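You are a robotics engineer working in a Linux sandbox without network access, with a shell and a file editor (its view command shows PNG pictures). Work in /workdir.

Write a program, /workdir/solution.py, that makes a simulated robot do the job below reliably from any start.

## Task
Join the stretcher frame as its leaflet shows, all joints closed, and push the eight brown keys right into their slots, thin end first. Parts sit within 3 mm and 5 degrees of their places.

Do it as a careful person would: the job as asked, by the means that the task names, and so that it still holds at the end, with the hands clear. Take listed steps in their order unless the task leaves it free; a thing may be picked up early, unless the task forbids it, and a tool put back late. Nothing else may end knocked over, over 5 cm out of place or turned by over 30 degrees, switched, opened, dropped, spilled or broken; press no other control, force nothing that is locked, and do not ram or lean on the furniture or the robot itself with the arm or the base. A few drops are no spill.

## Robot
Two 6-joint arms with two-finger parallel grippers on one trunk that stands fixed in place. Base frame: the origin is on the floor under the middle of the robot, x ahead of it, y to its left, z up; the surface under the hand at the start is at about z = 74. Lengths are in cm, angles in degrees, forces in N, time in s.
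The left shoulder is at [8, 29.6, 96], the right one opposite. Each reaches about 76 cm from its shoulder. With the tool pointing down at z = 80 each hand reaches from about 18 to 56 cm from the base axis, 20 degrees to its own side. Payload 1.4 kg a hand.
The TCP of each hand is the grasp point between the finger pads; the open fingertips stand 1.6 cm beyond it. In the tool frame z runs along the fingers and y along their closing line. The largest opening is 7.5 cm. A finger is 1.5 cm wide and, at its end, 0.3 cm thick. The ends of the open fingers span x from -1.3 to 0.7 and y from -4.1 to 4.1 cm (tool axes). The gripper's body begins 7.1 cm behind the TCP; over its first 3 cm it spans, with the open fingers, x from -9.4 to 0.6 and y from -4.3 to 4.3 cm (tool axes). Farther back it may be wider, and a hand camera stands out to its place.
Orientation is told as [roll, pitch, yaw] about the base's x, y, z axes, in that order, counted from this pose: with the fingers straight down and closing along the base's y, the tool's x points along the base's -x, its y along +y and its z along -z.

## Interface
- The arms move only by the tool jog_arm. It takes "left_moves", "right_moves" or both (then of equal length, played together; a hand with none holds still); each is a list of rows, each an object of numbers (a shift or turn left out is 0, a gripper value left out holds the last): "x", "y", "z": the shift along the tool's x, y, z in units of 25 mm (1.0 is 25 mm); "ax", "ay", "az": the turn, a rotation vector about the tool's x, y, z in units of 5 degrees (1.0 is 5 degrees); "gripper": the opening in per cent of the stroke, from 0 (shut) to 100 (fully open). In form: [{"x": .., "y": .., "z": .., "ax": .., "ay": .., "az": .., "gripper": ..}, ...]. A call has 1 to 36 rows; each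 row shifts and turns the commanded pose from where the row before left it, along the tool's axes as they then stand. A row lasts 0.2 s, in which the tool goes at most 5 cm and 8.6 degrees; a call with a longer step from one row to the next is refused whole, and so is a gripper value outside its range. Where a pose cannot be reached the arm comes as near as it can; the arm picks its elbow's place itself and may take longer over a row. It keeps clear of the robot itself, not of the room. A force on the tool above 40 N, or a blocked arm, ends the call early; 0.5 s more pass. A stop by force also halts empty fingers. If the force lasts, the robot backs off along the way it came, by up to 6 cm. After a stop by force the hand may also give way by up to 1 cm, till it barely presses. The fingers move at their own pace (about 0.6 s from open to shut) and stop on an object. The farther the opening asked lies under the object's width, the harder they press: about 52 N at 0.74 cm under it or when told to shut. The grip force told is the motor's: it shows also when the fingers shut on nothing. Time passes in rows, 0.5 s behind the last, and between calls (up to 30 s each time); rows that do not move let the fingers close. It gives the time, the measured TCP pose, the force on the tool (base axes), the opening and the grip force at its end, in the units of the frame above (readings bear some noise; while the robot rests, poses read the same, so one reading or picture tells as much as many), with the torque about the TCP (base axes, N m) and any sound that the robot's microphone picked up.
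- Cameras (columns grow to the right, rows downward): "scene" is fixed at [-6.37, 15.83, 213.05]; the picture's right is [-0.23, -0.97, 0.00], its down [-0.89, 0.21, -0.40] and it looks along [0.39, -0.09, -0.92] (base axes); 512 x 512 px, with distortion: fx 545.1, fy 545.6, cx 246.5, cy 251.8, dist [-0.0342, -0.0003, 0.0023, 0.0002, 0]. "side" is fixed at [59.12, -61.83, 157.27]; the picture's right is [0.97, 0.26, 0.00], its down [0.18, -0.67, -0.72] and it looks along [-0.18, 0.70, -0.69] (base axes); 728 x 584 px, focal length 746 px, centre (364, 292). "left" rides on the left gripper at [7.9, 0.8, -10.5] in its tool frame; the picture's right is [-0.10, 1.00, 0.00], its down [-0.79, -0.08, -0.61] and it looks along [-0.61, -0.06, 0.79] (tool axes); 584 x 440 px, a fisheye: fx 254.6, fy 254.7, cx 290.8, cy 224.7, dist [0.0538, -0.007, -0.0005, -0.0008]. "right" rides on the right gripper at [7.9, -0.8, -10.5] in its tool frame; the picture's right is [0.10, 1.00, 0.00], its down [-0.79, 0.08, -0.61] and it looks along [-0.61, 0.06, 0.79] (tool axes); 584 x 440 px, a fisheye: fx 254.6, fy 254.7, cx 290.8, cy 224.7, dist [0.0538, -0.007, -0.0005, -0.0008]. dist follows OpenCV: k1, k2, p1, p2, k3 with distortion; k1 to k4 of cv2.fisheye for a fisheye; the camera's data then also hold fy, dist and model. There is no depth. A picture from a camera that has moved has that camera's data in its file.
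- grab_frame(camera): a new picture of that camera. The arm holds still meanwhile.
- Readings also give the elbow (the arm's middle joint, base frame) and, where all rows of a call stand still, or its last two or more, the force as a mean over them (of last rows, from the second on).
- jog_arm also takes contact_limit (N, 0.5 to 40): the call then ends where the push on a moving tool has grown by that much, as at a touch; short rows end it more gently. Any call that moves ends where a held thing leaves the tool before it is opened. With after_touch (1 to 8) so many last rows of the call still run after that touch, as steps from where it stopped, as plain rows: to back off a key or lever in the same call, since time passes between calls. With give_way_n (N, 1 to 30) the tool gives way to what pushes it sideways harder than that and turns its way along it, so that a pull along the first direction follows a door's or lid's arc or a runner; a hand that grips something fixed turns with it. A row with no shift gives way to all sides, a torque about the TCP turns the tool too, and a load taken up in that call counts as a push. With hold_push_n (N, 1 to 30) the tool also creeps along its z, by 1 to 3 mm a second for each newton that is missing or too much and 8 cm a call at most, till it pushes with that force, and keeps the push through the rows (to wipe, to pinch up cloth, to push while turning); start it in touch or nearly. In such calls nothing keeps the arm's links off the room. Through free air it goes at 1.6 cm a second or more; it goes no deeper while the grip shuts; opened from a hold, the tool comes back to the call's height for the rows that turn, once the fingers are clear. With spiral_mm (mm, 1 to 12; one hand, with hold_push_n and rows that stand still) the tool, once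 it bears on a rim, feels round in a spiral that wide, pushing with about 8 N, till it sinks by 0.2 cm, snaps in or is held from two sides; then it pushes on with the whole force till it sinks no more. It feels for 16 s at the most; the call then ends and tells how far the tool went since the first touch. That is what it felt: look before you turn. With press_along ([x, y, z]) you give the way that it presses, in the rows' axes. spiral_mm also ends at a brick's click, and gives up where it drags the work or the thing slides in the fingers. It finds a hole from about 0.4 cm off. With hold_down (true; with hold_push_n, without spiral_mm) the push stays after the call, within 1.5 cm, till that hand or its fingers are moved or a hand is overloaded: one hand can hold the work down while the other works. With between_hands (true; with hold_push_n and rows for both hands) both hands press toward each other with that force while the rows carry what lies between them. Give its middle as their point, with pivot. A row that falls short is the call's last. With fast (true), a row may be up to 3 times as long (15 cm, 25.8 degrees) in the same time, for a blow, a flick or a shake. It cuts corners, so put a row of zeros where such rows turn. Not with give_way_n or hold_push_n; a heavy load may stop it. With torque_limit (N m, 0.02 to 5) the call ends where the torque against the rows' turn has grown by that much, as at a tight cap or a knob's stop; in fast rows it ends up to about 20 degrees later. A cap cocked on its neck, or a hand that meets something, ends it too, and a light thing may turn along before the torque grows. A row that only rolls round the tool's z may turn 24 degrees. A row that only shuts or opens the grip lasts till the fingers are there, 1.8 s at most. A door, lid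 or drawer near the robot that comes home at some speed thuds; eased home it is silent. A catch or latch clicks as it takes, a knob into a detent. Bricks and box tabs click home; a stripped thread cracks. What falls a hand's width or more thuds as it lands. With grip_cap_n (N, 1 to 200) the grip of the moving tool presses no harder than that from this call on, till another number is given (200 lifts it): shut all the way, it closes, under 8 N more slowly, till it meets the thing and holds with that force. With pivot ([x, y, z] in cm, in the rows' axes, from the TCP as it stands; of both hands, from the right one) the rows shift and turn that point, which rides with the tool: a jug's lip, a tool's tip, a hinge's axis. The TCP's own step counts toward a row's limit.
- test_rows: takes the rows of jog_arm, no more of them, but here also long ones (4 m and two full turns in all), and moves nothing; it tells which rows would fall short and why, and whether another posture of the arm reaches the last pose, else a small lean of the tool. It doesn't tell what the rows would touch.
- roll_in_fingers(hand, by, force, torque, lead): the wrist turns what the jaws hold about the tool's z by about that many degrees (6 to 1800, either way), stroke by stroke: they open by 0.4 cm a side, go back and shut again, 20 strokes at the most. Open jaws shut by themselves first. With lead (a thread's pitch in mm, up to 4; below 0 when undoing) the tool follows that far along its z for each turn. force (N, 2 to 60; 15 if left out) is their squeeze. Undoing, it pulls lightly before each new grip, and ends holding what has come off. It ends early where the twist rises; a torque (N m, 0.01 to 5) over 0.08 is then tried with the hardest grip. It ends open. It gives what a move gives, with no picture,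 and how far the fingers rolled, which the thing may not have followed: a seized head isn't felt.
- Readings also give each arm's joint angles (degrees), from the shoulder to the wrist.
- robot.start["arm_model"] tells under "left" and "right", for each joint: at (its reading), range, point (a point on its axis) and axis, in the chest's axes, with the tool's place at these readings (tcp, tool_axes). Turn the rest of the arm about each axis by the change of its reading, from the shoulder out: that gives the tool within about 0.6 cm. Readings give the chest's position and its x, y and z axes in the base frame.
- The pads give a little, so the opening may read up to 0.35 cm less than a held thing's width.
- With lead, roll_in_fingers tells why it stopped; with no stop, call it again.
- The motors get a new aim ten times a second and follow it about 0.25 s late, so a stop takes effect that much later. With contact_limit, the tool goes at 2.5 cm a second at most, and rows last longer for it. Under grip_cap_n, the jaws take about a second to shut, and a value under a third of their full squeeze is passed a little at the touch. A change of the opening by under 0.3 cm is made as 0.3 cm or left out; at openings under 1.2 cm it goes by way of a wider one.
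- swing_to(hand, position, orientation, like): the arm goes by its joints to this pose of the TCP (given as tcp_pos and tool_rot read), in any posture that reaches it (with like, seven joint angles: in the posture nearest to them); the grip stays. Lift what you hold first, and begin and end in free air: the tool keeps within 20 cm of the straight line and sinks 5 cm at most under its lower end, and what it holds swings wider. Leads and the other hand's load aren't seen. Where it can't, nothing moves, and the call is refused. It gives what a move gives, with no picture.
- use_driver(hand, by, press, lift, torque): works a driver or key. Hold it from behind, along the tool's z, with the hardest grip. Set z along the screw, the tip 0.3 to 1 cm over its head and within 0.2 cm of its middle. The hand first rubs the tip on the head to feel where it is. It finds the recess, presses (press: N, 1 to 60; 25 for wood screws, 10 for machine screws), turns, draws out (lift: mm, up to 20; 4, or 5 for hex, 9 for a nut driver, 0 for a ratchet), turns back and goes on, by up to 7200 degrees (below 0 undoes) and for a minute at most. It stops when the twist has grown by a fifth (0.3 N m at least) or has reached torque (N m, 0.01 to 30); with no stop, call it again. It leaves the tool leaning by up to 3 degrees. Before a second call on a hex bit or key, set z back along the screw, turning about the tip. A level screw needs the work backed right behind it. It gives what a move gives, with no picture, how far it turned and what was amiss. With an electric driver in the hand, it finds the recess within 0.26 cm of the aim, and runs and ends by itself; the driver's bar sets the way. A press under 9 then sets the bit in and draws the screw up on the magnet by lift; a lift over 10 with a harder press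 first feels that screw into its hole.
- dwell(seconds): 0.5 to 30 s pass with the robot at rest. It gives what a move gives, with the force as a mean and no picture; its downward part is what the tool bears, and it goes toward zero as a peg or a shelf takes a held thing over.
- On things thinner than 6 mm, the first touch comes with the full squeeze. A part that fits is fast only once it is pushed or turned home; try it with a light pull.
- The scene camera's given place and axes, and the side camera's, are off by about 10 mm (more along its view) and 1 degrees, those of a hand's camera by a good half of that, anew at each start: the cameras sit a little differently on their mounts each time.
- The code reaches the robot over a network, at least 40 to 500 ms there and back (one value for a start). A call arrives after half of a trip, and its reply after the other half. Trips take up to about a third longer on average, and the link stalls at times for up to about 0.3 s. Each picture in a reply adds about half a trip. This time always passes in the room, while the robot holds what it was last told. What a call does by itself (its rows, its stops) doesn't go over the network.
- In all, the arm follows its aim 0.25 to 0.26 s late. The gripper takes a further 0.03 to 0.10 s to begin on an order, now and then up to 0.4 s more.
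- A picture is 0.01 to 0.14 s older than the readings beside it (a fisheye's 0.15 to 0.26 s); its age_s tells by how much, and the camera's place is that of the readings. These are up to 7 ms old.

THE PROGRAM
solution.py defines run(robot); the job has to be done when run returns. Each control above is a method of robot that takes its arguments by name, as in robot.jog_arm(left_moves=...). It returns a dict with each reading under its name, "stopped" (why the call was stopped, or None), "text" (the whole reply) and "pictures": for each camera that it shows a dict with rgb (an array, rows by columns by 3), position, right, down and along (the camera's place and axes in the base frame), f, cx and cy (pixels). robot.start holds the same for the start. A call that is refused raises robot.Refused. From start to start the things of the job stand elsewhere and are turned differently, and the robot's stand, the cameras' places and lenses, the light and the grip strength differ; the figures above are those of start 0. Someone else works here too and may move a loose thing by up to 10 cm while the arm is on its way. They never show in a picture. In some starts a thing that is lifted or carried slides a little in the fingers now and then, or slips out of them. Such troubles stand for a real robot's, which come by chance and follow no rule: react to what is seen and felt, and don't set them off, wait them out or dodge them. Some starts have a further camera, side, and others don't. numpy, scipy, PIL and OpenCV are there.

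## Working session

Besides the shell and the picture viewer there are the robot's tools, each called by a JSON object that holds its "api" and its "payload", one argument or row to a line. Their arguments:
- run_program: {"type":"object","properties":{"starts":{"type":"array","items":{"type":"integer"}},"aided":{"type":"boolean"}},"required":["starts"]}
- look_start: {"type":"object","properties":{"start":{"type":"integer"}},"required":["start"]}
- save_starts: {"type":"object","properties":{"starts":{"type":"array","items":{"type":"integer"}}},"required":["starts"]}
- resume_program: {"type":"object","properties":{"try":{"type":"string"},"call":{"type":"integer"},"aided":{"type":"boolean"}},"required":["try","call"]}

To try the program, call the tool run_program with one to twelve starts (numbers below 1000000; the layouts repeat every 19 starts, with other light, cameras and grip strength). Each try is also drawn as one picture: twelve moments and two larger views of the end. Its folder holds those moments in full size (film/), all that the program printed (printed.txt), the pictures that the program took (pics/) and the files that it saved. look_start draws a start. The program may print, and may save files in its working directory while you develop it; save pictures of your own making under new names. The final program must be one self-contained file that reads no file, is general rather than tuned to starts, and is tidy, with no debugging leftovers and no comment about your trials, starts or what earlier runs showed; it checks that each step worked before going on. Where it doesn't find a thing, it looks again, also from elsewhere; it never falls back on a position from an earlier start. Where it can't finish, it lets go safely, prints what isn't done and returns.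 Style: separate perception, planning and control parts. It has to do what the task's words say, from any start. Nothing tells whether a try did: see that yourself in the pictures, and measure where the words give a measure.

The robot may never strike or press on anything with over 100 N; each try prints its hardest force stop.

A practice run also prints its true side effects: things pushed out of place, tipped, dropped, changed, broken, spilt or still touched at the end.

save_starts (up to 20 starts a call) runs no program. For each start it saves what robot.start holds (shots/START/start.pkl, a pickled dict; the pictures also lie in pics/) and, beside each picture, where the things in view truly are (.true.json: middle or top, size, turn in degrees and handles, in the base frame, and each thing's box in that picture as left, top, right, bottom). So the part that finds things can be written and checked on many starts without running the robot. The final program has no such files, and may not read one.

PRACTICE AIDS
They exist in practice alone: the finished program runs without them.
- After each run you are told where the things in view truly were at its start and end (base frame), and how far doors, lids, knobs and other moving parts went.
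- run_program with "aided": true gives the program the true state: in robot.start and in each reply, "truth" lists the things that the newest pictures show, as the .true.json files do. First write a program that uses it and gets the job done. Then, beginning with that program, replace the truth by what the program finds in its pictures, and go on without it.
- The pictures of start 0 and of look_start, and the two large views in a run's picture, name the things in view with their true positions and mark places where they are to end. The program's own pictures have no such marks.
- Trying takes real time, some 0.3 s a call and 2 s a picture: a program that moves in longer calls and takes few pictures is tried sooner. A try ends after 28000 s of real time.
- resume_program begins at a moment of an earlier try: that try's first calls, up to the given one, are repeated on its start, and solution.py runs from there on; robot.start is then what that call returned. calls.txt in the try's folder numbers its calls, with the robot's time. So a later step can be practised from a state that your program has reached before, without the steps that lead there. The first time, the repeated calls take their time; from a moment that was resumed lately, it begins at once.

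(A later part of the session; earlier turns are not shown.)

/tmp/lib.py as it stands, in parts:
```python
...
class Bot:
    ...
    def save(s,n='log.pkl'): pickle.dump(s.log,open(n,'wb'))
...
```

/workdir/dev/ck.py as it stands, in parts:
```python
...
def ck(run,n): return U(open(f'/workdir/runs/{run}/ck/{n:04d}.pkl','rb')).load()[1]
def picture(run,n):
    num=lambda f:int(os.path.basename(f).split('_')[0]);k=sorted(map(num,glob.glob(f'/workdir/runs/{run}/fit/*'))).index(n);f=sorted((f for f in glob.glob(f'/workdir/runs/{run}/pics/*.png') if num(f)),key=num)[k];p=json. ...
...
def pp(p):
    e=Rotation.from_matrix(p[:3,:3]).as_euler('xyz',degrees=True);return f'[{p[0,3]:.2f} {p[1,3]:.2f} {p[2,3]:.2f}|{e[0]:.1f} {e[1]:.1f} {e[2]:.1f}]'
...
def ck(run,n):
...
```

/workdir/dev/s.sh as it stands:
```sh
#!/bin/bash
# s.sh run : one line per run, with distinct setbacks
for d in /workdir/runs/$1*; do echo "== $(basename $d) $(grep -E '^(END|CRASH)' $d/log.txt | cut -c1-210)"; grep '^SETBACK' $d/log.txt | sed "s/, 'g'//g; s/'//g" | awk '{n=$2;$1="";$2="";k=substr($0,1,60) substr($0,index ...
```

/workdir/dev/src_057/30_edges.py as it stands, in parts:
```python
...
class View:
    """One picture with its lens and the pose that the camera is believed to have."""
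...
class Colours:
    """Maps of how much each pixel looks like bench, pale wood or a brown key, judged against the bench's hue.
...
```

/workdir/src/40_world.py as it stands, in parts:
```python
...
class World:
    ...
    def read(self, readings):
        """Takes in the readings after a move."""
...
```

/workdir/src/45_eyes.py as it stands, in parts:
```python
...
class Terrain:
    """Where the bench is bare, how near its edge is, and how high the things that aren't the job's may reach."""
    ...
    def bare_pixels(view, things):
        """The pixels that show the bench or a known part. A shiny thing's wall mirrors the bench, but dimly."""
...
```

{"api": "run_program", "payload": {
  "starts": [123,124,125,126,128,129,130,131,132,133,134,135]
}}

```text
start 123: the program ran to its end; ended at 1594 s after 1007 calls; force stops 0; side effects: none; picture: runs/060_start123/film.png
truly, at the start (base frame, cm): stamped stretcher bar middle [64.3, 7.3, 75.7], turned 91.0 degrees; long stretcher bar middle [31.5, 17.7, 75.7], turned 93.0 degrees; short stretcher bar middle [47.3, 15.2, 75.7], turned 73.0 degrees; short stretcher bar middle [43.2, 47.9, 75.7], turned 102.0 degrees; cross brace middle [57.3, 39.2, 75.7], turned 76.0 degrees; canvas key middle [33.5, -15.3, 75.9], turned -174.0 degrees; canvas key middle [34.4, -23.3, 75.9], turned -174.0 degrees; canvas key middle [38.7, -14.8, 75.9], turned -174.0 degrees; canvas key middle [39.5, -22.8, 75.9], turned -174.0 degrees; canvas key middle [43.9, -14.3, 75.9], turned -174.0 degrees; canvas key middle [44.7, -22.2, 75.9], turned -174.0 degrees; canvas key middle [49.1, -13.7, 75.9], turned -174.0 degrees; canvas key middle [49.9, -21.7, 75.9], turned -174.0 degrees; paint box middle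 [48.8, -47.0, 75.3], turned -90.0 degrees; green small tube middle [49.4, -40.4, 75.4], turned -90.0 degrees; yellow small tube middle [49.4, -53.6, 75.4], turned 90.0 degrees
truly, at the end (base frame, cm): stamped stretcher bar middle [51.2, 25.9, 75.7], turned -88.0 degrees; long stretcher bar middle [34.3, 25.4, 75.7], turned 92.0 degrees; short stretcher bar middle [43.4, 7.2, 75.7], turned 92.0 degrees; short stretcher bar middle [42.0, 44.0, 75.7], turned -88.0 degrees; cross brace middle [42.7, 25.6, 75.7], turned 92.0 degrees; canvas key middle [35.5, 38.6, 75.7], turned 91.0 degrees; canvas key middle [45.3, 42.5, 75.7], turned 2.0 degrees; canvas key middle [36.5, 12.3, 75.7], turned 92.0 degrees; canvas key middle [38.9, 42.2, 75.7], turned 3.0 degrees; canvas key middle [49.9, 12.7, 75.7], turned -88.0 degrees; canvas key middle [40.1, 8.8, 75.7], turned -179.0 degrees; canvas key middle [49.0, 39.1, 75.7], turned -89.0 degrees; canvas key middle [46.5, 9.1, 75.7], turned -178.0 degrees; dipper cup middle [34.0, 56.5, 75.7], turned 90.0 degrees; head rail middle [34.0, 68.5, 74.6], turned -90.0 degrees; dipper cup middle [42.0, 56.5, 75.7], turned 90.0 degrees

start 124: the program ran to its end; ended at 1582 s after 957 calls; force stops 0; side effects: none; picture: runs/060_start124/film.png
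truly, at the start (base frame, cm): stamped stretcher bar middle [65.2, -2.2, 75.7], turned -80.0 degrees; long stretcher bar middle [42.9, 13.4, 75.7], turned 79.0 degrees; short stretcher bar middle [43.2, 38.5, 75.7], turned -89.0 degrees; short stretcher bar middle [40.1, 45.8, 75.7], turned 94.0 degrees; cross brace middle [72.9, 43.8, 75.7], turned 77.0 degrees; canvas key middle [34.8, -12.1, 75.9], turned 179.0 degrees; canvas key middle [34.7, -20.1, 75.9], turned 179.0 degrees; canvas key middle [40.0, -12.2, 75.9], turned 179.0 degrees; canvas key middle [39.9, -20.2, 75.9], turned 179.0 degrees; canvas key middle [45.2, -12.2, 75.9], turned 179.0 degrees; canvas key middle [45.1, -20.2, 75.9], turned 179.0 degrees; canvas key middle [50.4, -12.3, 75.9], turned 179.0 degrees; canvas key middle [50.3, -20.3, 75.9], turned 179.0 degrees; key rest middle [42.6, -16.6, 74.8], turned -91.0 degrees; dipper cup middle [34.0, 56.5, 75.7], turned 90.0 degrees; dipper cup middle [42.0, 56.5, 75.7], turned 90.0 degrees
truly, at the end (base frame, cm): stamped stretcher bar middle [51.2, 23.6, 75.7], turned -90.0 degrees; long stretcher bar middle [34.3, 23.6, 75.7], turned 90.0 degrees; short stretcher bar middle [42.6, 5.2, 75.7], turned 90.0 degrees; short stretcher bar middle [42.9, 42.0, 75.7], turned -90.0 degrees; cross brace middle [42.8, 23.6, 75.7], turned 90.0 degrees; canvas key middle [36.1, 36.8, 75.7], turned 90.0 degrees; canvas key middle [39.7, 40.2, 75.7], turned 2.0 degrees; canvas key middle [36.0, 10.5, 75.7], turned 90.0 degrees; canvas key middle [39.5, 7.0, 75.7], turned 178.0 degrees; canvas key middle [49.6, 36.8, 75.7], turned -90.0 degrees; canvas key middle [45.8, 6.9, 75.7], turned 180.0 degrees; canvas key middle [49.4, 10.4, 75.7], turned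 -90.0 degrees; canvas key middle [46.0, 40.3, 75.7], turned 0.0 degrees; dipper cup middle [34.0, 56.5, 75.7], turned 90.0 degrees; head rail middle [34.0, 68.5, 74.6], turned -90.0 degrees; dipper cup middle [42.0, 56.5, 75.7], turned 90.0 degrees

start 125: the program ran to its end; ended at 604 s after 204 calls; force stops 0; side effects: none; picture: runs/060_start125/film.png
truly, at the start (base frame, cm): stamped stretcher bar middle [64.0, 10.1, 75.7], turned -79.0 degrees; long stretcher bar middle [34.3, -6.2, 75.7], turned 92.0 degrees; short stretcher bar middle [37.1, 39.2, 75.7], turned 165.0 degrees; short stretcher bar middle [49.3, 15.5, 75.7], turned 134.0 degrees; cross brace middle [58.5, 41.9, 75.7], turned 19.0 degrees; canvas key middle [43.7, -15.1, 75.9], turned 180.0 degrees; canvas key middle [43.7, -23.1, 75.9], turned -180.0 degrees; canvas key middle [48.9, -15.1, 75.9], turned 180.0 degrees; canvas key middle [48.9, -23.1, 75.9], turned -180.0 degrees; canvas key middle [54.1, -15.1, 75.9], turned 180.0 degrees; canvas key middle [54.1, -23.1, 75.9], turned -180.0 degrees; canvas key middle [59.3, -15.1, 75.9], turned 180.0 degrees; canvas key middle [59.3, -23.1, 75.9], turned -180.0 degrees; paint box middle [53.8, -47.0, 75.3], turned -90.0 degrees; yellow small tube middle [54.4, -53.6, 75.4], turned 90.0 degrees; green small tube middle [54.4, -40.4, 75.4], turned -90.0 degrees
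truly, at the end (base frame, cm): stamped stretcher bar middle [64.0, 10.1, 75.7], turned -79.0 degrees; long stretcher bar middle [34.3, -6.2, 75.7], turned 92.0 degrees; short stretcher bar middle [37.1, 39.2, 75.7], turned 165.0 degrees; short stretcher bar middle [49.3, 15.5, 75.7], turned 134.0 degrees; cross brace middle [53.1, 44.6, 75.7], turned 155.0 degrees; canvas key middle [43.7, -15.1, 75.9], turned 180.0 degrees; canvas key middle [43.7, -23.1, 75.9], turned -180.0 degrees; canvas key middle [48.9, -15.1, 75.9], turned 180.0 degrees; canvas key middle [48.9, -23.1, 75.9], turned -180.0 degrees; canvas key middle [54.1, -15.1, 75.9], turned 180.0 degrees; canvas key middle [54.1, -23.1, 75.9], turned -180.0 degrees; canvas key middle [59.3, -15.1, 75.9], turned 180.0 degrees; canvas key middle [59.3, -23.1, 75.9], turned -180.0 degrees; dipper cup middle [39.0, 56.5, 75.7], turned 90.0 degrees; head rail middle [39.0, 68.5, 74.6], turned -90.0 degrees; dipper cup middle [47.0, 56.5, 75.7], turned 90.0 degrees
Stopped: no hand reaches the place for a part
Not done: the frame is not joined, and the keys are not in.

start 126: the program ran to its end; ended at 1779 s after 947 calls; force stops 0; side effects: none; picture: runs/060_start126/film.png
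truly, at the start (base frame, cm): stamped stretcher bar middle [55.9, 17.9, 75.7], turned -94.0 degrees; long stretcher bar middle [27.6, 24.7, 75.7], turned 90.0 degrees; short stretcher bar middle [40.8, 21.0, 75.7], turned -65.0 degrees; short stretcher bar middle [49.5, 51.7, 75.7], turned 121.0 degrees; cross brace middle [40.7, 37.6, 75.7], turned 101.0 degrees; canvas key middle [40.6, -10.8, 75.9], turned 180.0 degrees; canvas key middle [40.6, -18.8, 75.9], turned 180.0 degrees; canvas key middle [45.8, -10.8, 75.9], turned 180.0 degrees; canvas key middle [45.8, -18.8, 75.9], turned 180.0 degrees; canvas key middle [51.0, -10.9, 75.9], turned 180.0 degrees; canvas key middle [51.0, -18.9, 75.9], turned 180.0 degrees; canvas key middle [56.2, -10.9, 75.9], turned 180.0 degrees; canvas key middle [56.2, -18.9, 75.9], turned 180.0 degrees; paint box middle [43.8, -42.0, 75.3], turned -90.0 degrees; yellow small tube middle [44.4, -48.6, 75.4], turned 90.0 degrees; green small tube middle [44.4, -35.4, 75.4], turned -90.0 degrees
truly, at the end (base frame, cm): stamped stretcher bar middle [46.7, 18.0, 75.7], turned -88.0 degrees; long stretcher bar middle [29.9, 17.5, 75.7], turned 92.0 degrees; short stretcher bar middle [39.0, -0.6, 75.7], turned 92.0 degrees; short stretcher bar middle [37.6, 36.1, 75.7], turned -88.0 degrees; cross brace middle [38.3, 17.8, 75.7], turned 92.0 degrees; canvas key middle [44.5, 31.2, 75.7], turned -88.0 degrees; canvas key middle [42.1, 1.2, 75.7], turned -177.0 degrees; canvas key middle [45.5, 4.8, 75.7], turned -88.0 degrees; canvas key middle [35.8, 0.9, 75.7], turned -179.0 degrees; canvas key middle [32.1, 4.4, 75.7], turned 93.0 degrees; canvas key middle [34.4, 34.3, 75.7], turned 3.0 degrees; canvas key middle [31.1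, 30.7, 75.7], turned 92.0 degrees; canvas key middle [40.8, 34.6, 75.7], turned 2.0 degrees; dipper cup middle [29.0, 61.5, 75.7], turned 90.0 degrees; dipper cup middle [37.0, 61.5, 75.7], turned 90.0 degrees; head rail middle [29.0, 73.5, 74.6], turned -90.0 degrees

start 128: the program ran to its end; ended at 1839 s after 1027 calls; force stops 0; side effects: none; picture: runs/060_start128/film.png
truly, at the start (base frame, cm): stamped stretcher bar middle [62.6, 10.1, 75.7], turned -92.0 degrees; long stretcher bar middle [31.0, 9.9, 75.7], turned 92.0 degrees; short stretcher bar middle [47.4, -0.1, 75.7], turned 63.0 degrees; short stretcher bar middle [45.4, 30.0, 75.7], turned 121.0 degrees; cross brace middle [48.4, 19.1, 75.7], turned -100.0 degrees; canvas key middle [39.8, -18.7, 75.9], turned -174.0 degrees; canvas key middle [40.7, -26.7, 75.9], turned -174.0 degrees; canvas key middle [45.0, -18.2, 75.9], turned -174.0 degrees; canvas key middle [45.9, -26.1, 75.9], turned -174.0 degrees; canvas key middle [50.2, -17.6, 75.9], turned -174.0 degrees; canvas key middle [51.1, -25.5, 75.9], turned -174.0 degrees; canvas key middle [55.3, -17.0, 75.9], turned -174.0 degrees; canvas key middle [56.2, -24.9, 75.9], turned -174.0 degrees; green small tube middle [49.4, -45.4, 75.4], turned -90.0 degrees; paint box middle [48.8, -52.0, 75.3], turned -90.0 degrees; yellow small tube middle [49.4, -58.6, 75.4], turned 90.0 degrees
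truly, at the end (base frame, cm): stamped stretcher bar middle [51.3, 22.2, 75.7], turned -88.0 degrees; long stretcher bar middle [34.5, 21.5, 75.7], turned 92.0 degrees; short stretcher bar middle [43.6, 3.4, 75.7], turned 92.0 degrees; short stretcher bar middle [42.2, 40.2, 75.7], turned -88.0 degrees; cross brace middle [42.9, 21.8, 75.7], turned -88.0 degrees; canvas key middle [36.7, 8.4, 75.7], turned 92.0 degrees; canvas key middle [39.1, 38.3, 75.7], turned 3.0 degrees; canvas key middle [35.7, 34.7, 75.7], turned 91.0 degrees; canvas key middle [40.4, 5.0, 75.7], turned -179.0 degrees; canvas key middle [50.1, 8.9, 75.7], turned -85.0 degrees; canvas key middle [46.8, 5.3, 75.7], turned -178.0 degrees; canvas key middle [49.1, 35.3, 75.7], turned -88.0 degrees; canvas key middle [45.5, 38.6, 75.7], turned 2.0 degrees; dipper cup middle [34.0, 51.5, 75.7], turned 90.0 degrees; head rail middle [34.0, 63.5, 74.6], turned -90.0 degrees; dipper cup middle [42.0, 51.5, 75.7], turned 90.0 degrees

start 129: the program ran to its end; ended at 1927 s after 1054 calls; force stops 0; side effects: none; picture: runs/060_start129/film.png
truly, at the start (base frame, cm): stamped stretcher bar middle [64.7, 14.9, 75.7], turned -91.0 degrees; long stretcher bar middle [59.1, 28.1, 75.7], turned 92.0 degrees; short stretcher bar middle [38.5, 28.9, 75.7], turned -15.0 degrees; short stretcher bar middle [48.5, 27.9, 75.7], turned 166.0 degrees; cross brace middle [72.9, 24.8, 75.7], turned -177.0 degrees; canvas key middle [38.5, -9.6, 75.9], turned -177.0 degrees; canvas key middle [39.0, -17.5, 75.9], turned -177.0 degrees; canvas key middle [43.7, -9.3, 75.9], turned -177.0 degrees; canvas key middle [44.1, -17.3, 75.9], turned -177.0 degrees; canvas key middle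 [48.9, -9.0, 75.9], turned -177.0 degrees; canvas key middle [49.3, -17.0, 75.9], turned -177.0 degrees; canvas key middle [54.1, -8.8, 75.9], turned -177.0 degrees; canvas key middle [54.5, -16.8, 75.9], turned -177.0 degrees; paint box middle [53.8, -42.0, 75.3], turned -90.0 degrees; yellow small tube middle [54.4, -48.5, 75.4], turned 90.0 degrees; green small tube middle [54.4, -35.4, 75.4], turned -90.0 degrees
truly, at the end (base frame, cm): stamped stretcher bar middle [56.1, 30.9, 75.7], turned -89.0 degrees; long stretcher bar middle [39.2, 30.6, 75.7], turned 91.0 degrees; short stretcher bar middle [48.0, 12.3, 75.7], turned 91.0 degrees; short stretcher bar middle [47.3, 49.1, 75.7], turned -89.0 degrees; cross brace middle [47.7, 30.7, 75.7], turned -89.0 degrees; canvas key middle [40.8, 43.8, 75.7], turned 91.0 degrees; canvas key middle [50.5, 47.5, 75.7], turned 0.0 degrees; canvas key middle [41.2, 17.5, 75.7], turned 91.0 degrees; canvas key middle [44.2, 47.3, 75.7], turned 2.0 degrees; canvas key middle [54.6, 17.6, 75.7], turned -89.0 degrees; canvas key middle [44.8, 14.0, 75.7], turned -179.0 degrees; canvas key middle [54.1, 44.0, 75.7], turned -88.0 degrees; canvas key middle [51.1, 14.1, 75.7], turned -179.0 degrees; dipper cup middle [39.0, 61.5, 75.7], turned 90.0 degrees; dipper cup middle [47.0, 61.5, 75.7], turned 90.0 degrees; head rail middle [39.0, 73.5, 74.6], turned -90.0 degrees

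start 130: the program ran to its end; ended at 1844 s after 998 calls; force stops 0; side effects: none; picture: runs/060_start130/film.png
truly, at the start (base frame, cm): stamped stretcher bar middle [70.5, -4.1, 75.7], turned -92.0 degrees; long stretcher bar middle [43.0, -5.2, 75.7], turned -93.0 degrees; short stretcher bar middle [56.1, 21.3, 75.7], turned -161.0 degrees; short stretcher bar middle [54.5, -11.9, 75.7], turned -24.0 degrees; cross brace middle [71.7, 24.3, 75.7], turned -109.0 degrees; canvas key middle [43.4, -30.9, 75.9], turned 178.0 degrees; canvas key middle [43.2, -38.9, 75.9], turned 178.0 degrees; canvas key middle [48.6, -31.0, 75.9], turned 178.0 degrees; canvas key middle [48.4, -39.0, 75.9], turned 178.0 degrees; canvas key middle [53.8, -31.2, 75.9], turned 178.0 degrees; canvas key middle [53.6, -39.2, 75.9], turned 178.0 degrees; canvas key middle [59.0, -31.4, 75.9], turned 178.0 degrees; canvas key middle [58.8, -39.4, 75.9], turned 178.0 degrees; key rest middle [51.1, -35.5, 74.8], turned -92.0 degrees; green small tube middle [54.4, -55.4, 75.4], turned -90.0 degrees; black small tube middle [59.6, -55.4, 75.4], turned -90.0 degrees
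truly, at the end (base frame, cm): stamped stretcher bar middle [56.6, -0.5, 75.7], turned -88.0 degrees; long stretcher bar middle [39.8, -1.2, 75.7], turned 92.0 degrees; short stretcher bar middle [47.5, 17.5, 75.7], turned -88.0 degrees; short stretcher bar middle [49.1, -19.3, 75.7], turned 92.0 degrees; cross brace middle [48.3, -0.9, 75.7], turned -88.0 degrees; canvas key middle [42.1, -14.3, 75.7], turned 91.0 degrees; canvas key middle [45.8, -17.7, 75.7], turned -178.0 degrees; canvas key middle [55.5, -13.7, 75.7], turned -89.0 degrees; canvas key middle [44.4, 15.7, 75.7], turned 3.0 degrees; canvas key middle [54.3, 12.6, 75.7], turned -90.0 degrees; canvas key middle [52.2, -17.4, 75.7], turned -177.0 degrees; canvas key middle [41.0, 12.0, 75.7], turned 92.0 degrees; canvas key middle [50.7, 15.9, 75.7], turned 2.0 degrees; head rail middle [39.0, 53.5, 74.6], turned -90.0 degrees; dipper cup middle [39.0, 41.5, 75.7], turned 90.0 degrees; star knob middle [46.5, 50.0, 74.7], turned 90.0 degrees

start 131: the program ran to its end; ended at 1745 s after 1065 calls; force stops 0; side effects: none; picture: runs/060_start131/film.png
truly, at the start (base frame, cm): stamped stretcher bar middle [62.4, 5.4, 75.7], turned -87.0 degrees; long stretcher bar middle [35.7, 7.6, 75.7], turned 83.0 degrees; short stretcher bar middle [40.5, 31.5, 75.7], turned -90.0 degrees; short stretcher bar middle [43.4, 41.1, 75.7], turned 92.0 degrees; cross brace middle [50.8, 18.9, 75.7], turned -159.0 degrees; canvas key middle [38.0, -20.4, 75.9], turned -173.0 degrees; canvas key middle [39.0, -28.3, 75.9], turned -173.0 degrees; canvas key middle [43.2, -19.7, 75.9], turned -173.0 degrees; canvas key middle [44.1, -27.7, 75.9], turned -173.0 degrees; canvas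 key middle [48.3, -19.1, 75.9], turned -173.0 degrees; canvas key middle [49.3, -27.0, 75.9], turned -173.0 degrees; canvas key middle [53.5, -18.5, 75.9], turned -173.0 degrees; canvas key middle [54.5, -26.4, 75.9], turned -173.0 degrees; green small tube middle [49.4, -45.4, 75.4], turned -90.0 degrees; paint box middle [48.8, -52.0, 75.3], turned -90.0 degrees; yellow small tube middle [49.4, -58.6, 75.4], turned 90.0 degrees
truly, at the end (base frame, cm): stamped stretcher bar middle [51.2, 23.1, 75.7], turned -89.0 degrees; long stretcher bar middle [34.3, 22.7, 75.7], turned 91.0 degrees; short stretcher bar middle [43.2, 4.5, 75.7], turned 91.0 degrees; short stretcher bar middle [42.3, 41.3, 75.7], turned -89.0 degrees; cross brace middle [42.8, 22.9, 75.7], turned -89.0 degrees; canvas key middle [35.8, 36.0, 75.7], turned 92.0 degrees; canvas key middle [45.5, 39.7, 75.7], turned 2.0 degrees; canvas key middle [36.3, 9.5, 75.7], turned 91.0 degrees; canvas key middle [40.0, 6.1, 75.7], turned -179.0 degrees; canvas key middle [49.7, 9.9, 75.7], turned -89.0 degrees; canvas key middle [46.3, 6.3, 75.7], turned -177.0 degrees; canvas key middle [49.1, 36.3, 75.7], turned -90.0 degrees; canvas key middle [39.1, 39.5, 75.7], turned 3.0 degrees; dipper cup middle [34.0, 51.5, 75.7], turned 90.0 degrees; head rail middle [34.0, 63.5, 74.6], turned -90.0 degrees; dipper cup middle [42.0, 51.5, 75.7], turned 90.0 degrees

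start 132: the program ran to its end; ended at 1572 s after 894 calls; force stops 0; side effects: none; picture: runs/060_start132/film.png
truly, at the start (base frame, cm): stamped stretcher bar middle [63.5, -4.3, 75.7], turned -92.0 degrees; long stretcher bar middle [35.0, -2.9, 75.7], turned 90.0 degrees; short stretcher bar middle [49.5, 15.1, 75.7], turned -83.0 degrees; short stretcher bar middle [56.2, 28.8, 75.7], turned 161.0 degrees; cross brace middle [52.3, -0.8, 75.7], turned -39.0 degrees; canvas key middle [41.3, -29.8, 75.9], turned 178.0 degrees; canvas key middle [41.0, -37.8, 75.9], turned 178.0 degrees; canvas key middle [46.5, -30.0, 75.9], turned 178.0 degrees; canvas key middle [46.2, -38.0, 75.9], turned 178.0 degrees; canvas key middle [51.7, -30.1, 75.9], turned 178.0 degrees; canvas key middle [51.4, -38.1, 75.9], turned 178.0 degrees; canvas key middle [56.9, -30.3, 75.9], turned 178.0 degrees; canvas key middle [56.6, -38.3, 75.9], turned 178.0 degrees; key rest middle [48.9, -34.5, 74.8], turned -92.0 degrees; green small tube middle [54.4, -55.4, 75.4], turned -90.0 degrees; paint box middle [53.8, -62.0, 75.3], turned -90.0 degrees
truly, at the end (base frame, cm): stamped stretcher bar middle [57.1, 3.1, 75.7], turned -90.0 degrees; long stretcher bar middle [40.2, 3.0, 75.7], turned 90.0 degrees; short stretcher bar middle [48.5, 21.5, 75.7], turned -90.0 degrees; short stretcher bar middle [48.8, -15.3, 75.7], turned 90.0 degrees; cross brace middle [48.7, 3.1, 75.7], turned -90.0 degrees; canvas key middle [42.0, -10.2, 75.7], turned 91.0 degrees; canvas key middle [45.3, 19.7, 75.7], turned 1.0 degrees; canvas key middle [55.4, -10.1, 75.7], turned -89.0 degrees; canvas key middle [45.6, -13.6, 75.7], turned 180.0 degrees;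 canvas key middle [55.3, 16.3, 75.7], turned -90.0 degrees; canvas key middle [52.0, -13.5, 75.7], turned -178.0 degrees; canvas key middle [41.8, 16.2, 75.7], turned 90.0 degrees; canvas key middle [51.7, 19.8, 75.7], turned 0.0 degrees; head rail middle [39.0, 53.5, 74.6], turned -90.0 degrees; dipper cup middle [39.0, 41.5, 75.7], turned 90.0 degrees; star knob middle [46.5, 50.0, 74.7], turned 90.0 degrees

start 133: the program ran to its end; ended at 2047 s after 1067 calls; force stops 0; side effects: none; picture: runs/060_start133/film.png
truly, at the start (base frame, cm): stamped stretcher bar middle [63.6, 36.6, 75.7], turned -105.0 degrees; long stretcher bar middle [31.4, 15.6, 75.7], turned 93.0 degrees; short stretcher bar middle [50.4, 9.7, 75.7], turned 176.0 degrees; short stretcher bar middle [48.7, 46.9, 75.7], turned -33.0 degrees; cross brace middle [45.0, 23.0, 75.7], turned 84.0 degrees; canvas key middle [39.1, -7.5, 75.9], turned -177.0 degrees; canvas key middle [39.5, -15.5, 75.9], turned -177.0 degrees; canvas key middle [44.3, -7.2, 75.9], turned -177.0 degrees; canvas key middle [44.7, -15.2, 75.9], turned -177.0 degrees; canvas key middle [49.5, -7.0, 75.9], turned -177.0 degrees; canvas key middle [49.9, -14.9, 75.9], turned -177.0 degrees; canvas key middle [54.6, -6.7, 75.9], turned -177.0 degrees; canvas key middle [55.0, -14.7, 75.9], turned -177.0 degrees; paint box middle [48.8, -42.0, 75.3], turned -90.0 degrees; green small tube middle [49.4, -35.4, 75.4], turned -90.0 degrees; yellow small tube middle [49.4, -48.6, 75.4], turned 90.0 degrees
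truly, at the end (base frame, cm): stamped stretcher bar middle [51.1, 26.1, 75.7], turned -88.0 degrees; long stretcher bar middle [34.3, 25.7, 75.7], turned 92.0 degrees; short stretcher bar middle [43.2, 7.5, 75.7], turned 91.0 degrees; short stretcher bar middle [42.2, 44.3, 75.7], turned -88.0 degrees; cross brace middle [42.7, 25.9, 75.7], turned 91.0 degrees; canvas key middle [36.4, 12.6, 75.7], turned 91.0 degrees; canvas key middle [39.1, 42.5, 75.7], turned 3.0 degrees; canvas key middle [49.8, 12.9, 75.7], turned -89.0 degrees; canvas key middle [40.0, 9.1, 75.7], turned -179.0 degrees; canvas key middle [49.0, 39.3, 75.7], turned -89.0 degrees; canvas key middle [46.4, 9.3, 75.7], turned -178.0 degrees; canvas key middle [35.6, 39.0, 75.7], turned 92.0 degrees; canvas key middle [45.4, 42.7, 75.7], turned 1.0 degrees; dipper cup middle [34.0, 61.5, 75.7], turned 90.0 degrees; dipper cup middle [42.0, 61.5, 75.7], turned 90.0 degrees; head rail middle [34.0, 73.5, 74.6], turned -90.0 degrees

start 134: the program ran to its end; ended at 2124 s after 1108 calls; force stops 0; side effects: none; picture: runs/060_start134/film.png
truly, at the start (base frame, cm): stamped stretcher bar middle [67.3, 9.3, 75.7], turned 89.0 degrees; long stretcher bar middle [45.0, 16.0, 75.7], turned 68.0 degrees; short stretcher bar middle [73.8, 50.9, 75.7], turned -7.0 degrees; short stretcher bar middle [49.1, 55.6, 75.7], turned 87.0 degrees; cross brace middle [50.2, 43.2, 75.7], turned 89.0 degrees; canvas key middle [39.6, -10.9, 75.9], turned 180.0 degrees; canvas key middle [39.6, -18.9, 75.9], turned 180.0 degrees; canvas key middle [44.8, -10.9, 75.9], turned 180.0 degrees; canvas key middle [44.8, -18.9, 75.9], turned 180.0 degrees; canvas key middle [50.0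, -10.9, 75.9], turned 180.0 degrees; canvas key middle [50.0, -18.9, 75.9], turned 180.0 degrees; canvas key middle [55.2, -10.9, 75.9], turned 180.0 degrees; canvas key middle [55.2, -18.9, 75.9], turned 180.0 degrees; dipper cup middle [39.0, 61.5, 75.7], turned 90.0 degrees; dipper cup middle [47.0, 61.5, 75.7], turned 90.0 degrees; head rail middle [39.0, 73.5, 74.6], turned -90.0 degrees
truly, at the end (base frame, cm): stamped stretcher bar middle [56.3, 26.7, 75.7], turned -88.0 degrees; long stretcher bar middle [39.4, 26.1, 75.7], turned 92.0 degrees; short stretcher bar middle [47.1, 44.8, 75.7], turned -88.0 degrees; short stretcher bar middle [48.6, 8.0, 75.7], turned 92.0 degrees; cross brace middle [47.9, 26.4, 75.7], turned 92.0 degrees; canvas key middle [40.6, 39.4, 75.7], turned 92.0 degrees; canvas key middle [44.0, 42.9, 75.7], turned 2.0 degrees; canvas key middle [41.6, 13.0, 75.7], turned 92.0 degrees; canvas key middle [45.3, 9.6, 75.7], turned -178.0 degrees; canvas key middle [54.0, 39.8, 75.7], turned -87.0 degrees; canvas key middle [51.7, 9.9, 75.7], turned -178.0 degrees; canvas key middle [55.1, 13.4, 75.7], turned -88.0 degrees; canvas key middle [50.4, 43.2, 75.7], turned 2.0 degrees; dipper cup middle [39.0, 61.5, 75.7], turned 90.0 degrees; dipper cup middle [47.0, 61.5, 75.7], turned 90.0 degrees; head rail middle [39.0, 73.5, 74.6], turned -90.0 degrees

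start 135: the program ran to its end; ended at 1578 s after 933 calls; force stops 0; side effects: none; picture: runs/060_start135/film.png
truly, at the start (base frame, cm): stamped stretcher bar middle [61.9, 2.1, 75.7], turned -91.0 degrees; long stretcher bar middle [34.0, 1.1, 75.7], turned 90.0 degrees; short stretcher bar middle [48.1, -5.4, 75.7], turned 64.0 degrees; short stretcher bar middle [43.1, 34.0, 75.7], turned 103.0 degrees; cross brace middle [64.7, 32.3, 75.7], turned 132.0 degrees; canvas key middle [39.5, -25.9, 75.9], turned -178.0 degrees; canvas key middle [39.7, -33.9, 75.9], turned -178.0 degrees; canvas key middle [44.7, -25.7, 75.9], turned -178.0 degrees; canvas key middle [44.9, -33.7, 75.9], turned -178.0 degrees; canvas key middle [49.9, -25.6, 75.9], turned -178.0 degrees; canvas key middle [50.1, -33.5, 75.9], turned -178.0 degrees; canvas key middle [55.1, -25.4, 75.9], turned -178.0 degrees; canvas key middle [55.3, -33.4, 75.9], turned -178.0 degrees; key rest middle [47.4, -30.1, 74.8], turned -88.0 degrees; green small tube middle [49.4, -50.4, 75.4], turned -90.0 degrees; black small tube middle [54.6, -50.4, 75.4], turned -90.0 degrees
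truly, at the end (base frame, cm): stamped stretcher bar middle [51.9, 3.6, 75.7], turned -88.0 degrees; long stretcher bar middle [35.1, 3.1, 75.7], turned 92.0 degrees; short stretcher bar middle [44.2, -15.0, 75.7], turned 92.0 degrees; short stretcher bar middle [42.9, 21.8, 75.7], turned -88.0 degrees; cross brace middle [43.5, 3.4, 75.7], turned 92.0 degrees; canvas key middle [37.2, -10.0, 75.7], turned 93.0 degrees; canvas key middle [41.0, -13.5, 75.7], turned -179.0 degrees; canvas key middle [50.7, -9.6, 75.7], turned -88.0 degrees; canvas key middle [39.8, 19.9, 75.7], turned 3.0 degrees; canvas key middle [49.7, 16.8, 75.7], turned -87.0 degrees; canvas key middle [47.3, -13.1, 75.7], turned -178.0 degrees; canvas key middle [36.3, 16.3, 75.7], turned 92.0 degrees; canvas key middle [46.2, 20.2, 75.7], turned 2.0 degrees; dipper cup middle [34.0, 46.5, 75.7], turned 90.0 degrees; head rail middle [34.0, 58.5, 74.6], turned -90.0 degrees; star knob middle [41.5, 55.0, 74.7], turned 90.0 degrees
```

```bash
cd /workdir; dev/s.sh 060 2>&1 | cut -c1-200 | grep -v '^==' ; grep -vE '^ +\[|^$|^      #|^    look' runs/060_start125/log.txt | cut -c1-200 | head -70
```

```text
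   1x @ 250:  left hand out of reach, approached as far as the arm can [[<genexpr>, join, stage, bring, lay, set_down, withdraw, move, play, send]
   32x @ 24 29 33 41:  no hand reaches the place for a part [<genexpr>, join, lay[<genexpr>, join, lay_stamped, bring]
   9x @ 25 37 65 69:  no room on the bench for the frame [<genexpr>, rethink, ch[<genexpr>, rethink, choose_site]
   1x @ 394:  the part has moved [<genexpr>, key_up, bring, take, hover][<genexpr>, key_up, bring, take, hover]
   1x @ 589:  the part has moved [<genexpr>, key_up, bring, take, hover][<genexpr>, key_up, bring, take, hover]
   1x @ 805:  a key does not go in [<genexpr>, key_up, bring, <lambda>, [<genexpr>, key_up, bring, <lambda>, enter]
   1x @ 37:  right hand out of reach, approached as far as the arm can [<genexpr>, join, lay_stamped, bring, carry, move, play, send]
   1x @ 44:  the part has slid in the fingers [<genexpr>, join, lay_sta[<genexpr>, join, lay_stamped, bring, carry, look_at_load]
   1x @ 46:  the part has moved [<genexpr>, join, lay_stamped, bring, t[<genexpr>, join, lay_stamped, bring, take, hover]
   1x @ 70:  the part has moved [<genexpr>, join, lay_stamped, bring, b[<genexpr>, join, lay_stamped, bring, bring, take, hover]
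   1x @ 107:  the part has moved [<genexpr>, join, stage, bring, take, h[<genexpr>, join, stage, bring, take, hover]
STEP 0 t=0.0 M106 
  survey
STEP 3 t=10.7 M251 S1(64.5,9.3,100)f0.0 L2(34.8,-6.6,92)f0.0 s3(49.9,14.8,43)f0.0 b4(59.3,41.0,108)f0.0 s5(37.9,38.5,74)f0.0
  view [ 51.88 -19.75  75.87]
STEP 5 t=20.0 M251 S1(64.7,9.5,100)f2.8 L2(34.9,-6.5,92)f0.0 s3(50.0,15.0,43)f0.1 b4(59.4,41.3,108)f0.0 s5(38.0,38.7,74)f0.0
  view [ 52.03 -19.55  75.87]
STEP 7 t=22.7 M251 S1(64.7,9.5,100)f4.7 L2(34.8,-6.3,-89)f0.7 s3(50.0,15.1,43)f0.3 b4(59.5,41.3,108)f0.0 s5(38.1,38.8,74)f0.0
  view [ 51.89 -19.48  75.87]
STEP 9 t=30.5 M251 S1(64.7,9.6,100)f4.7 L2(34.9,-6.4,-88)f1.5 s3(50.0,15.0,43)f0.3 b4(59.4,41.4,108)f0.0 s5(38.0,38.8,74)f0.0
  view [49.38 19.67 75.7 ]
STEP 12 t=41.2 M251 S1(64.6,9.6,100)f6.7 L2(34.8,-6.4,-88)f1.5 s3(49.9,15.1,43)f0.3 b4(59.3,41.4,108)f0.0 s5(37.9,38.9,74)f0.1
  view [49.32 19.73 75.7 ]
STEP 14 t=45.5 M251 S1(64.6,9.6,100)f8.0 L2(34.8,-6.4,-88)f1.5 s3(49.9,15.1,43)f2.3 b4(59.2,41.4,109)f0.0 s5(37.9,38.9,75)f0.1
  view [49.31 19.73 75.7 ]
STEP 16 t=49.0 M251 S1(64.6,9.6,101)f8.0 L2(34.8,-6.5,-88)f1.5 s3(49.9,15.1,43)f4.3 b4(59.2,41.4,109)f0.0 s5(37.9,38.9,74)f0.3
  view [36.43 -6.42 75.75] [ 1.    0.03 -0.  ]
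STEP 19 t=60.6 M251 S1(64.6,9.6,101)f8.0 L2(34.8,-6.5,-88)f3.9 s3(49.9,15.1,43)f4.5 b4(59.2,41.4,109)f0.0 s5(37.9,38.9,75)f0.3
  view [36.35 39.31 75.76] [-0.96  0.27  0.  ]
STEP 22 t=71.5 M251 S1(64.6,9.6,100)f8.0 L2(34.8,-6.5,-88)f4.0 s3(49.9,15.1,43)f4.5 b4(59.2,41.4,108)f0.0 s5(37.9,38.9,74)f2.3
  survey
STEP 24 t=75.5 M380 S1(64.6,9.6,100)f8.0 L2(34.8,-6.5,-88)f4.0 s3(49.9,15.1,43)f4.5 b4(59.2,41.4,108)f0.0 s5(37.9,38.9,74)f2.3
 bring S1[64.59 9.61 75.70|-0.0 0.0 100.5]
SETBACK 24 no hand reaches the place for a part ['<genexpr>', 'join', 'lay_stamped', 'g', 'bring']
STEP 24 t=75.5 M380 S1(64.6,9.6,100)f8.0 L2(34.8,-6.5,-88)f4.0 s3(49.9,15.1,43)f4.5 b4(59.2,41.4,108)f0.0 s5(37.9,38.9,74)f2.3
  survey
SETBACK 25 no room on the bench for the frame ['<genexpr>', 'rethink', 'choose_site']
STEP 25 t=75.5 M428 S1(64.6,9.6,100)f8.0 L2(34.8,-6.5,-88)f4.0 s3(49.9,15.1,43)f4.5 b4(59.2,41.4,108)f0.0 s5(37.9,38.9,74)f2.3
  view [49.9  15.09 76.85]
  survey
STEP 29 t=89.1 M428 S1(64.6,9.6,100)f8.0 L2(34.8,-6.4,-88)f4.0 s3(49.9,15.1,43)f4.6 b4(59.2,41.4,108)f0.0 s5(37.9,38.9,74)f2.4
 bring S1[64.59 9.59 75.70|-0.0 -0.0 100.5]
SETBACK 29 no hand reaches the place for a part ['<genexpr>', 'join', 'lay_stamped', 'g', 'bring']
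STEP 29 t=89.1 M428 S1(64.6,9.6,100)f8.0 L2(34.8,-6.4,-88)f4.0 s3(49.9,15.1,43)f4.6 b4(59.2,41.4,108)f0.0 s5(37.9,38.9,74)f2.4
  view [59.22 41.4  76.85]
  survey
STEP 33 t=100.8 M428 S1(64.6,9.6,100)f8.0 L2(34.8,-6.4,-88)f4.0 s3(49.9,15.1,43)f4.6 b4(59.2,41.4,108)f0.0 s5(37.9,38.9,74)f2.6
 bring S1[64.57 9.61 75.70|-0.0 -0.0 100.5]
SETBACK 33 no hand reaches the place for a part ['<genexpr>', 'join', 'lay_stamped', 'g', 'bring']
STEP 33 t=100.8 M428 S1(64.6,9.6,100)f8.0 L2(34.8,-6.4,-88)f4.0 s3(49.9,15.1,43)f4.6 b4(59.2,41.4,108)f0.0 s5(37.9,38.9,74)f2.6
  view [37.87 38.88 76.85]
  survey
SETBACK 37 no room on the bench for the frame ['<genexpr>', 'rethink', 'choose_site']
STEP 37 t=110.1 M428 S1(64.6,9.6,100)f8.0 L2(34.8,-6.4,-88)f4.0 s3(49.9,15.1,43)f6.6 b4(59.2,41.4,108)f0.0 s5(37.9,38.9,74)f2.5
  view [64.56  9.6  77.4 ]
  survey
STEP 41 t=125.0 M428 S1(64.5,9.6,100)f8.0 L2(34.8,-6.4,-88)f4.0 s3(49.9,15.1,43)f6.8 b4(59.2,41.5,108)f0.0 s5(37.8,38.9,74)f2.5
 bring S1[64.54 9.63 75.70|-0.0 -0.0 100.5]
SETBACK 41 no hand reaches the place for a part ['<genexpr>', 'join', 'lay_stamped', 'g', 'bring']
STEP 41 t=125.0 M428 S1(64.5,9.6,100)f8.0 L2(34.8,-6.4,-88)f4.0 s3(49.9,15.1,43)f6.8 b4(59.2,41.5,108)f0.0 s5(37.8,38.9,74)f2.5
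  view [34.75 -6.41 77.4 ]
  survey
STEP 45 t=138.1 M428 S1(64.5,9.6,100)f8.0 L2(34.7,-6.4,-88)f4.0 s3(49.8,15.1,43)f7.0 b4(59.2,41.4,108)f0.0 s5(37.8,38.9,74)f2.5
 bring S1[64.54 9.61 75.70|-0.0 -0.0 100.5]
SETBACK 45 no hand reaches the place for a part ['<genexpr>', 'join', 'lay_stamped', 'g', 'bring']
STEP 45 t=138.1 M428 S1(64.5,9.6,100)f8.0 L2(34.7,-6.4,-88)f4.0 s3(49.8,15.1,43)f7.0 b4(59.2,41.4,108)f0.0 s5(37.8,38.9,74)f2.5
  view [49.85 15.09 76.85]
  survey
STEP 49 t=151.2 M428 S1(64.5,9.6,100)f8.0 L2(34.7,-6.4,-88)f6.0 s3(49.8,15.1,43)f7.4 b4(59.2,41.4,108)f0.0 s5(37.8,38.9,74)f2.5
 bring S1[64.52 9.62 75.70|-0.0 -0.0 100.5]
SETBACK 49 no hand reaches the place for a part ['<genexpr>', 'join', 'lay_stamped', 'g', 'bring']
STEP 49 t=151.2 M428 S1(64.5,9.6,100)f8.0 L2(34.7,-6.4,-88)f6.0 s3(49.8,15.1,43)f7.4 b4(59.2,41.4,108)f0.0 s5(37.8,38.9,74)f2.5
  view [59.15 41.45 76.85]
  survey
STEP 53 t=163.2 M428 S1(64.5,9.6,101)f8.0 L2(34.7,-6.4,-88)f6.0 s3(49.8,15.1,43)f7.4 b4(59.1,41.5,108)f0.0 s5(37.8,38.9,74)f2.7
 bring S1[64.51 9.63 75.70|-0.0 -0.0 100.5]
SETBACK 53 no hand reaches the place for a part ['<genexpr>', 'join', 'lay_stamped', 'g', 'bring']
STEP 53 t=163.2 M428 S1(64.5,9.6,101)f8.0 L2(34.7,-6.4,-88)f6.0 s3(49.8,15.1,43)f7.4 b4(59.1,41.5,108)f0.0 s5(37.8,38.9,74)f2.7
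  view [37.81 38.87 76.86]
  survey
STEP 57 t=172.8 M428 S1(64.5,9.6,101)f8.0 L2(34.7,-6.4,-88)f6.0 s3(49.8,15.1,43)f7.4 b4(59.1,41.5,108)f0.0 s5(37.8,38.9,74)f2.7
```

```bash
cd /workdir && sed -n 110,260p src/80_job.py; sed -n 68,92p src/60_plan.py
```

```text
                return True
        for thing in world.longs + world.pieces:
            known = eyes.stamp_known() if thing.shape is LONG else eyes.brace_known()
            if not known and self.may_try(2, "kind", thing):
                self.skills.view(apply(thing.pose, footprint(thing.shape) * (1, 1, -1)))
                return True
            if self.see_holes(thing, "first"):
                return True
        self.skills.survey()
        self.planner.choose_site()
        return True

    def see_holes(self, bar, occasion):
        """Looks at the face in which a bar's holes are believed to be, unless they were seen."""
        if bar.shape is BRACE or bar.facing >= SURE_FACING or not self.may_try(3, "holes", bar, occasion):
            return False
        holes = bar.shape.holes[np.abs(bar.shape.holes[:, 0]) < CORNER_AT - 1]
        self.skills.view(apply(bar.pose, holes), bar.pose[:3, 1], height=84.0)
        return True

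    def right_bars(self):
        """Tips a bar that has rolled onto its side back, to the side from which it came."""
        for bar in self.world.longs + self.world.pieces:
            if bar.shape is bar.shape.kind:
                self.tip_sides.pop(bar, None)
            elif not self.may_try(16, "tip", bar):
                raise GiveUp("a bar lies on its side")
            elif bar not in self.tip_sides:
                view = self.skills.view(apply(bar.pose, footprint(bar.shape) * (0.7, 1, -1)))
                self.tip_sides[bar] = 1 if holes_on_top(view, bar) else -1
                return True
            else:
                side = self.tip_sides[bar]
                way, zones = self.planner.tipping_for(bar, side)
                for blocker in self.planner.lying_in(zones, bar):
                    return self.bring(blocker, clear=zones)
                return self.bring(bar, [way], finish=functools.partial(self.skills.tip_over, side=side))
        return False

    def join(self):
        """The stamped bar, the short bars, the brace and the other long bar, in this order."""
        world, planner, frame = self.world, self.planner, Frame(self.world)
        stamped, closing = frame.stamped, frame.closing
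        frame.keep_solid()
        if self.keying and self.frame and not (self.checked or frame.entered(closing)):
            return self.look_over()
        off = difference(stamped.pose, planner.site)
        begun = any(map(frame.entered, frame.pieces)) and self.frame
        placed = begun or (norm(off[:2]) < (2.0 if self.frame else 0.4) and abs(off[5]) < (6 if self.frame else 1.5))
        self.frame, world.joined = (frame, frame.bars()) if placed else (None, [])
        world.joined += [key for key in frame.keys if key.host]
        if not placed:
            return self.lay_stamped(frame)
        if not frame.entered(closing):
            if self.see_holes(stamped, "laid"):
                return True
            for piece in frame.pieces:
                if not frame.lined_up(piece, STAGING_GAP + 1.0):
                    return self.stage(piece)
                if not frame.entered(piece):
                    return self.see_holes(piece, "laid") or self.see_joint(piece) or self.slide(piece)
            if not self.checked:
                return self.look_over()
            piece = frame.astray()
            if piece and self.may_try(3, "straighten", piece, self.tries["slide", closing]):
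                return self.slide(piece)
            if not frame.lined_up(closing, planner.wait - FRAME_DEPTH + 4):
                gaps = (planner.wait - FRAME_DEPTH, STAGING_GAP + 0.5)
                return self.bring(closing, [[frame.place_of(closing, gap)] for gap in gaps])
            return self.see_holes(closing, "laid") or self.slide(closing)
        if not self.keying:
            self.keying = not self.close_up()
            return True
        adrift = abs(planner.drift(frame)) > 3 and not all(map(frame.keyed, frame.slots)) and planner.press_for(frame)[2] > 0
        return (frame.openness() > 0.8 or adrift) and self.may_try(16, "press again") and self.press()

    def lay_stamped(self, frame):
        """Lays the stamped bar at the site, once the other bars lie where it will not be in their way."""
        planner = self.planner
        zones = zones_at(LONG, planner.site)
        if frame.closing in planner.lying_in(planner.lanes() + zones):
            return self.bring(frame.closing, [[planner.waiting_place()]])
        for bar in frame.homes:
            if planner.hemmed_in(bar) and self.may_try(4, "free", bar):
                return self.bring(bar, [[planner.waiting_place()]] * (bar is frame.closing), zones + [planner.behind()])
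        return self.bring(frame.stamped, [[planner.site]])

    def stage(self, piece):
        """Lays a piece before its mortise in the stamped bar; the other long bar has to wait beyond it."""
        frame, place = self.frame, self.frame.place_of(piece, STAGING_GAP)
        if frame.closing in self.planner.lying_in(zones_at(piece.shape, place)):
            return self.bring(frame.closing, [[frame.place_of(frame.closing, self.planner.wait - FRAME_DEPTH + 0.1)]])
        return self.bring(piece, [[place]])

    def see_joint(self, piece):
        """After a slide that has failed, takes a fresh look at the joint."""
        failures, stamped = self.tries["slide", piece], self.frame.stamped
        if not failures or not self.may_try(1, "joint", piece, failures):
            return False
        self.world.unsettle(stamped)
        self.world.unsettle(piece)
        around = lattice(self.frame.homes[piece][0, 3] + np.array([-2, 2]), (-1.6, 1.6, 5), [1])
        self.skills.view(apply(stamped.pose, around))
        return True

    def look_over(self):
        """Looks over the frame, one end after the other."""
        self.skills.jolt(self.frame)
        for key in self.world.keys:
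            if key.host:
                self.world.loosen([key], (0.08, 0.04, 0, 0, 0, 1.5), key.pose)
        for side in (1, -1):
            self.skills.view(apply(self.frame.stamped.pose, lattice(side * np.array([13.2, 18.4]), (1.6, 15.2), [1])))
        self.checked = True
        return True

    def close_up(self):
        """Presses the frame shut if a joint is seen to be open."""
        if not self.checked:
            return self.look_over()
        allowed = 0.15 + 0.02 * self.tries["press", self.keying]
        return self.frame.openness() > allowed and self.may_try(5, "press", self.keying) and self.press()

    def press(self):
        self.checked = False
        bar, grasp, farther = self.planner.press_for(self.frame)
        if grasp.blockers:
            return self.bring(grasp.blockers[0], clear=zones_at(LONG, bar.pose, 1.0))
        self.skills.press(self.frame, bar, grasp, farther)
        return True

    def slide(self, bar):
        frame = self.frame
        if not self.may_try(20, "slide", bar):
            raise GiveUp("a joint does not close")
        self.checked = False
        way = np.array([frame.place_of(bar, gap) for gap in np.linspace(0, frame.misfit(bar).gap, 4)])
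        ends = [Zone(where, bar.shape.core[:2] + 0.2) for where in way]
        grasp = self.planner.hold_for([bar.pose, way[0]], holds_for(bar.shape)[0], bar)
        blockers = grasp.blockers + self.planner.lying_in(ends, bar, *frame.pieces, frame.closing)
        if blockers:
            return self.bring(blockers[0], clear=zones_at(bar.shape, way[0]) + zones_at(bar.shape, bar.pose, 1.0))
        self.skills.slide(frame, bar, grasp)
        return True

    def key_up(self):
        """The keys of the long bars, then those of the short bars."""
        frame, planner = self.frame, self.planner
        for number, slot in enumerate(frame.slots):
            key = frame.key_in(slot)
            spare = [key for key in frame.keys if not key.lost and not key.host]
            if upright not in tried:
                tried.add(upright)
                tool = in_reach(hand, shifted(self.thing.pose @ self.holds.tools[k], LOW_LIFT * UP))
                grip = inverse(self.upright.tools[upright])
                if any(self.space.carry(hand, self.thing.shape, tool, grip, goal[0]) for goal in self.goals):
                    onward[k] = direct[k]
                    break
        return onward

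    def destination(self, name, may_finish):
        """With the part in hand: where to take it, the path, and whether that is a goal."""
        hand, thing, to_tool = self.hands[name], self.thing, inverse(self.thing.grip)
        cost, touched = self.space.rate(hand, shifted(self.spots @ to_tool, 0.4 * UP), hand.opening + 1.3, 1.0)
        options = list(zip(np.where(touched, np.inf, cost) + self.to_go, self.spots, itertools.repeat(False)))
        for least in (0.0, DARING) if may_finish and len(self.goals) else ():
            cost, touched = self.goal_space.rate(hand, self.goals @ to_tool, hand.opening + 1.3, least)
            options += zip(np.where(touched, np.inf, cost).max(1), self.goals[:, 0], itertools.repeat(True))
        tried = Counter()
        for cost, where, is_goal in sorted(options, key=lambda option: option[0]):
            tried[round(yaw_of(where))] += not is_goal
            if np.isfinite(cost) and (is_goal or tried[round(yaw_of(where))] <= 4):
                path = self.space.carry(hand, thing.shape, hand.tool, thing.grip, where)
                if path:
                    return where, path, is_goal
        raise Setback("no way to carry the part on")
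```

```bash
cd /workdir && sed -n 32,40p dev/lib.py | cut -c1-250; cat > /tmp/a.py <<'E'
exec(open('/workdir/dev/ck.py').read())
run='060_start125'
J=ck(run,24);print(pp(J.planner.site))
t=J.eyes.terrain
im=cv2.cvtColor(np.uint8(255-(t.top-74)*10),8);im[t.bench]=(190,230,190)
im=cv2.resize(im[::-1,::-1],None,fx=1.6,fy=1.6,interpolation=cv2.INTER_NEAREST)
p,_=picture(run,24);v=View(p);v.pose=J.world.scene_pose;c=Colours(v);v.colours=c
bare=Terrain.bare_pixels(v,J.world.things)
a=np.hstack([p['rgb'],np.dstack([np.uint8(c.bench*255)]*3),np.dstack([np.uint8(bare*255)]*3)])
out=np.zeros((512+im.shape[0],max(a.shape[1],im.shape[1]),3),np.uint8);out[:512,:a.shape[1]]=a;out[512:,:im.shape[1]]=im
Image.fromarray(out).save('/workdir/pics/m.png')
E
python3 /tmp/a.py
```

```text
    return U(open(f'/workdir/recs/eyes{n}.pkl','rb')).load()
def mapim(E,extra=(),sc=1):
    t=E.terrain;im=cv2.cvtColor(np.uint8(255-(t.top-74)*10),8);im[t.bench]=(190,230,190)
    for b,c in [(b,(0,100,200)) for b in E.world.things]+list(extra):
        for blk,m in zip(b.shape.corners,b.shape.material):
            i,j=cells_of(apply(b.pose,blk));cv2.polylines(im,[cv2.convexHull(np.stack([j,i],1))],True,c if m!=HOLE else (0,0,255),1 if m!=HOLE else 2)
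    return cv2.resize(np.ascontiguousarray(im[20:340,60:560][::-1,::-1]),None,fx=sc,fy=sc,interpolation=cv2.INTER_AREA)
[63.00 12.00 75.70|0.0 0.0 94.0]
```

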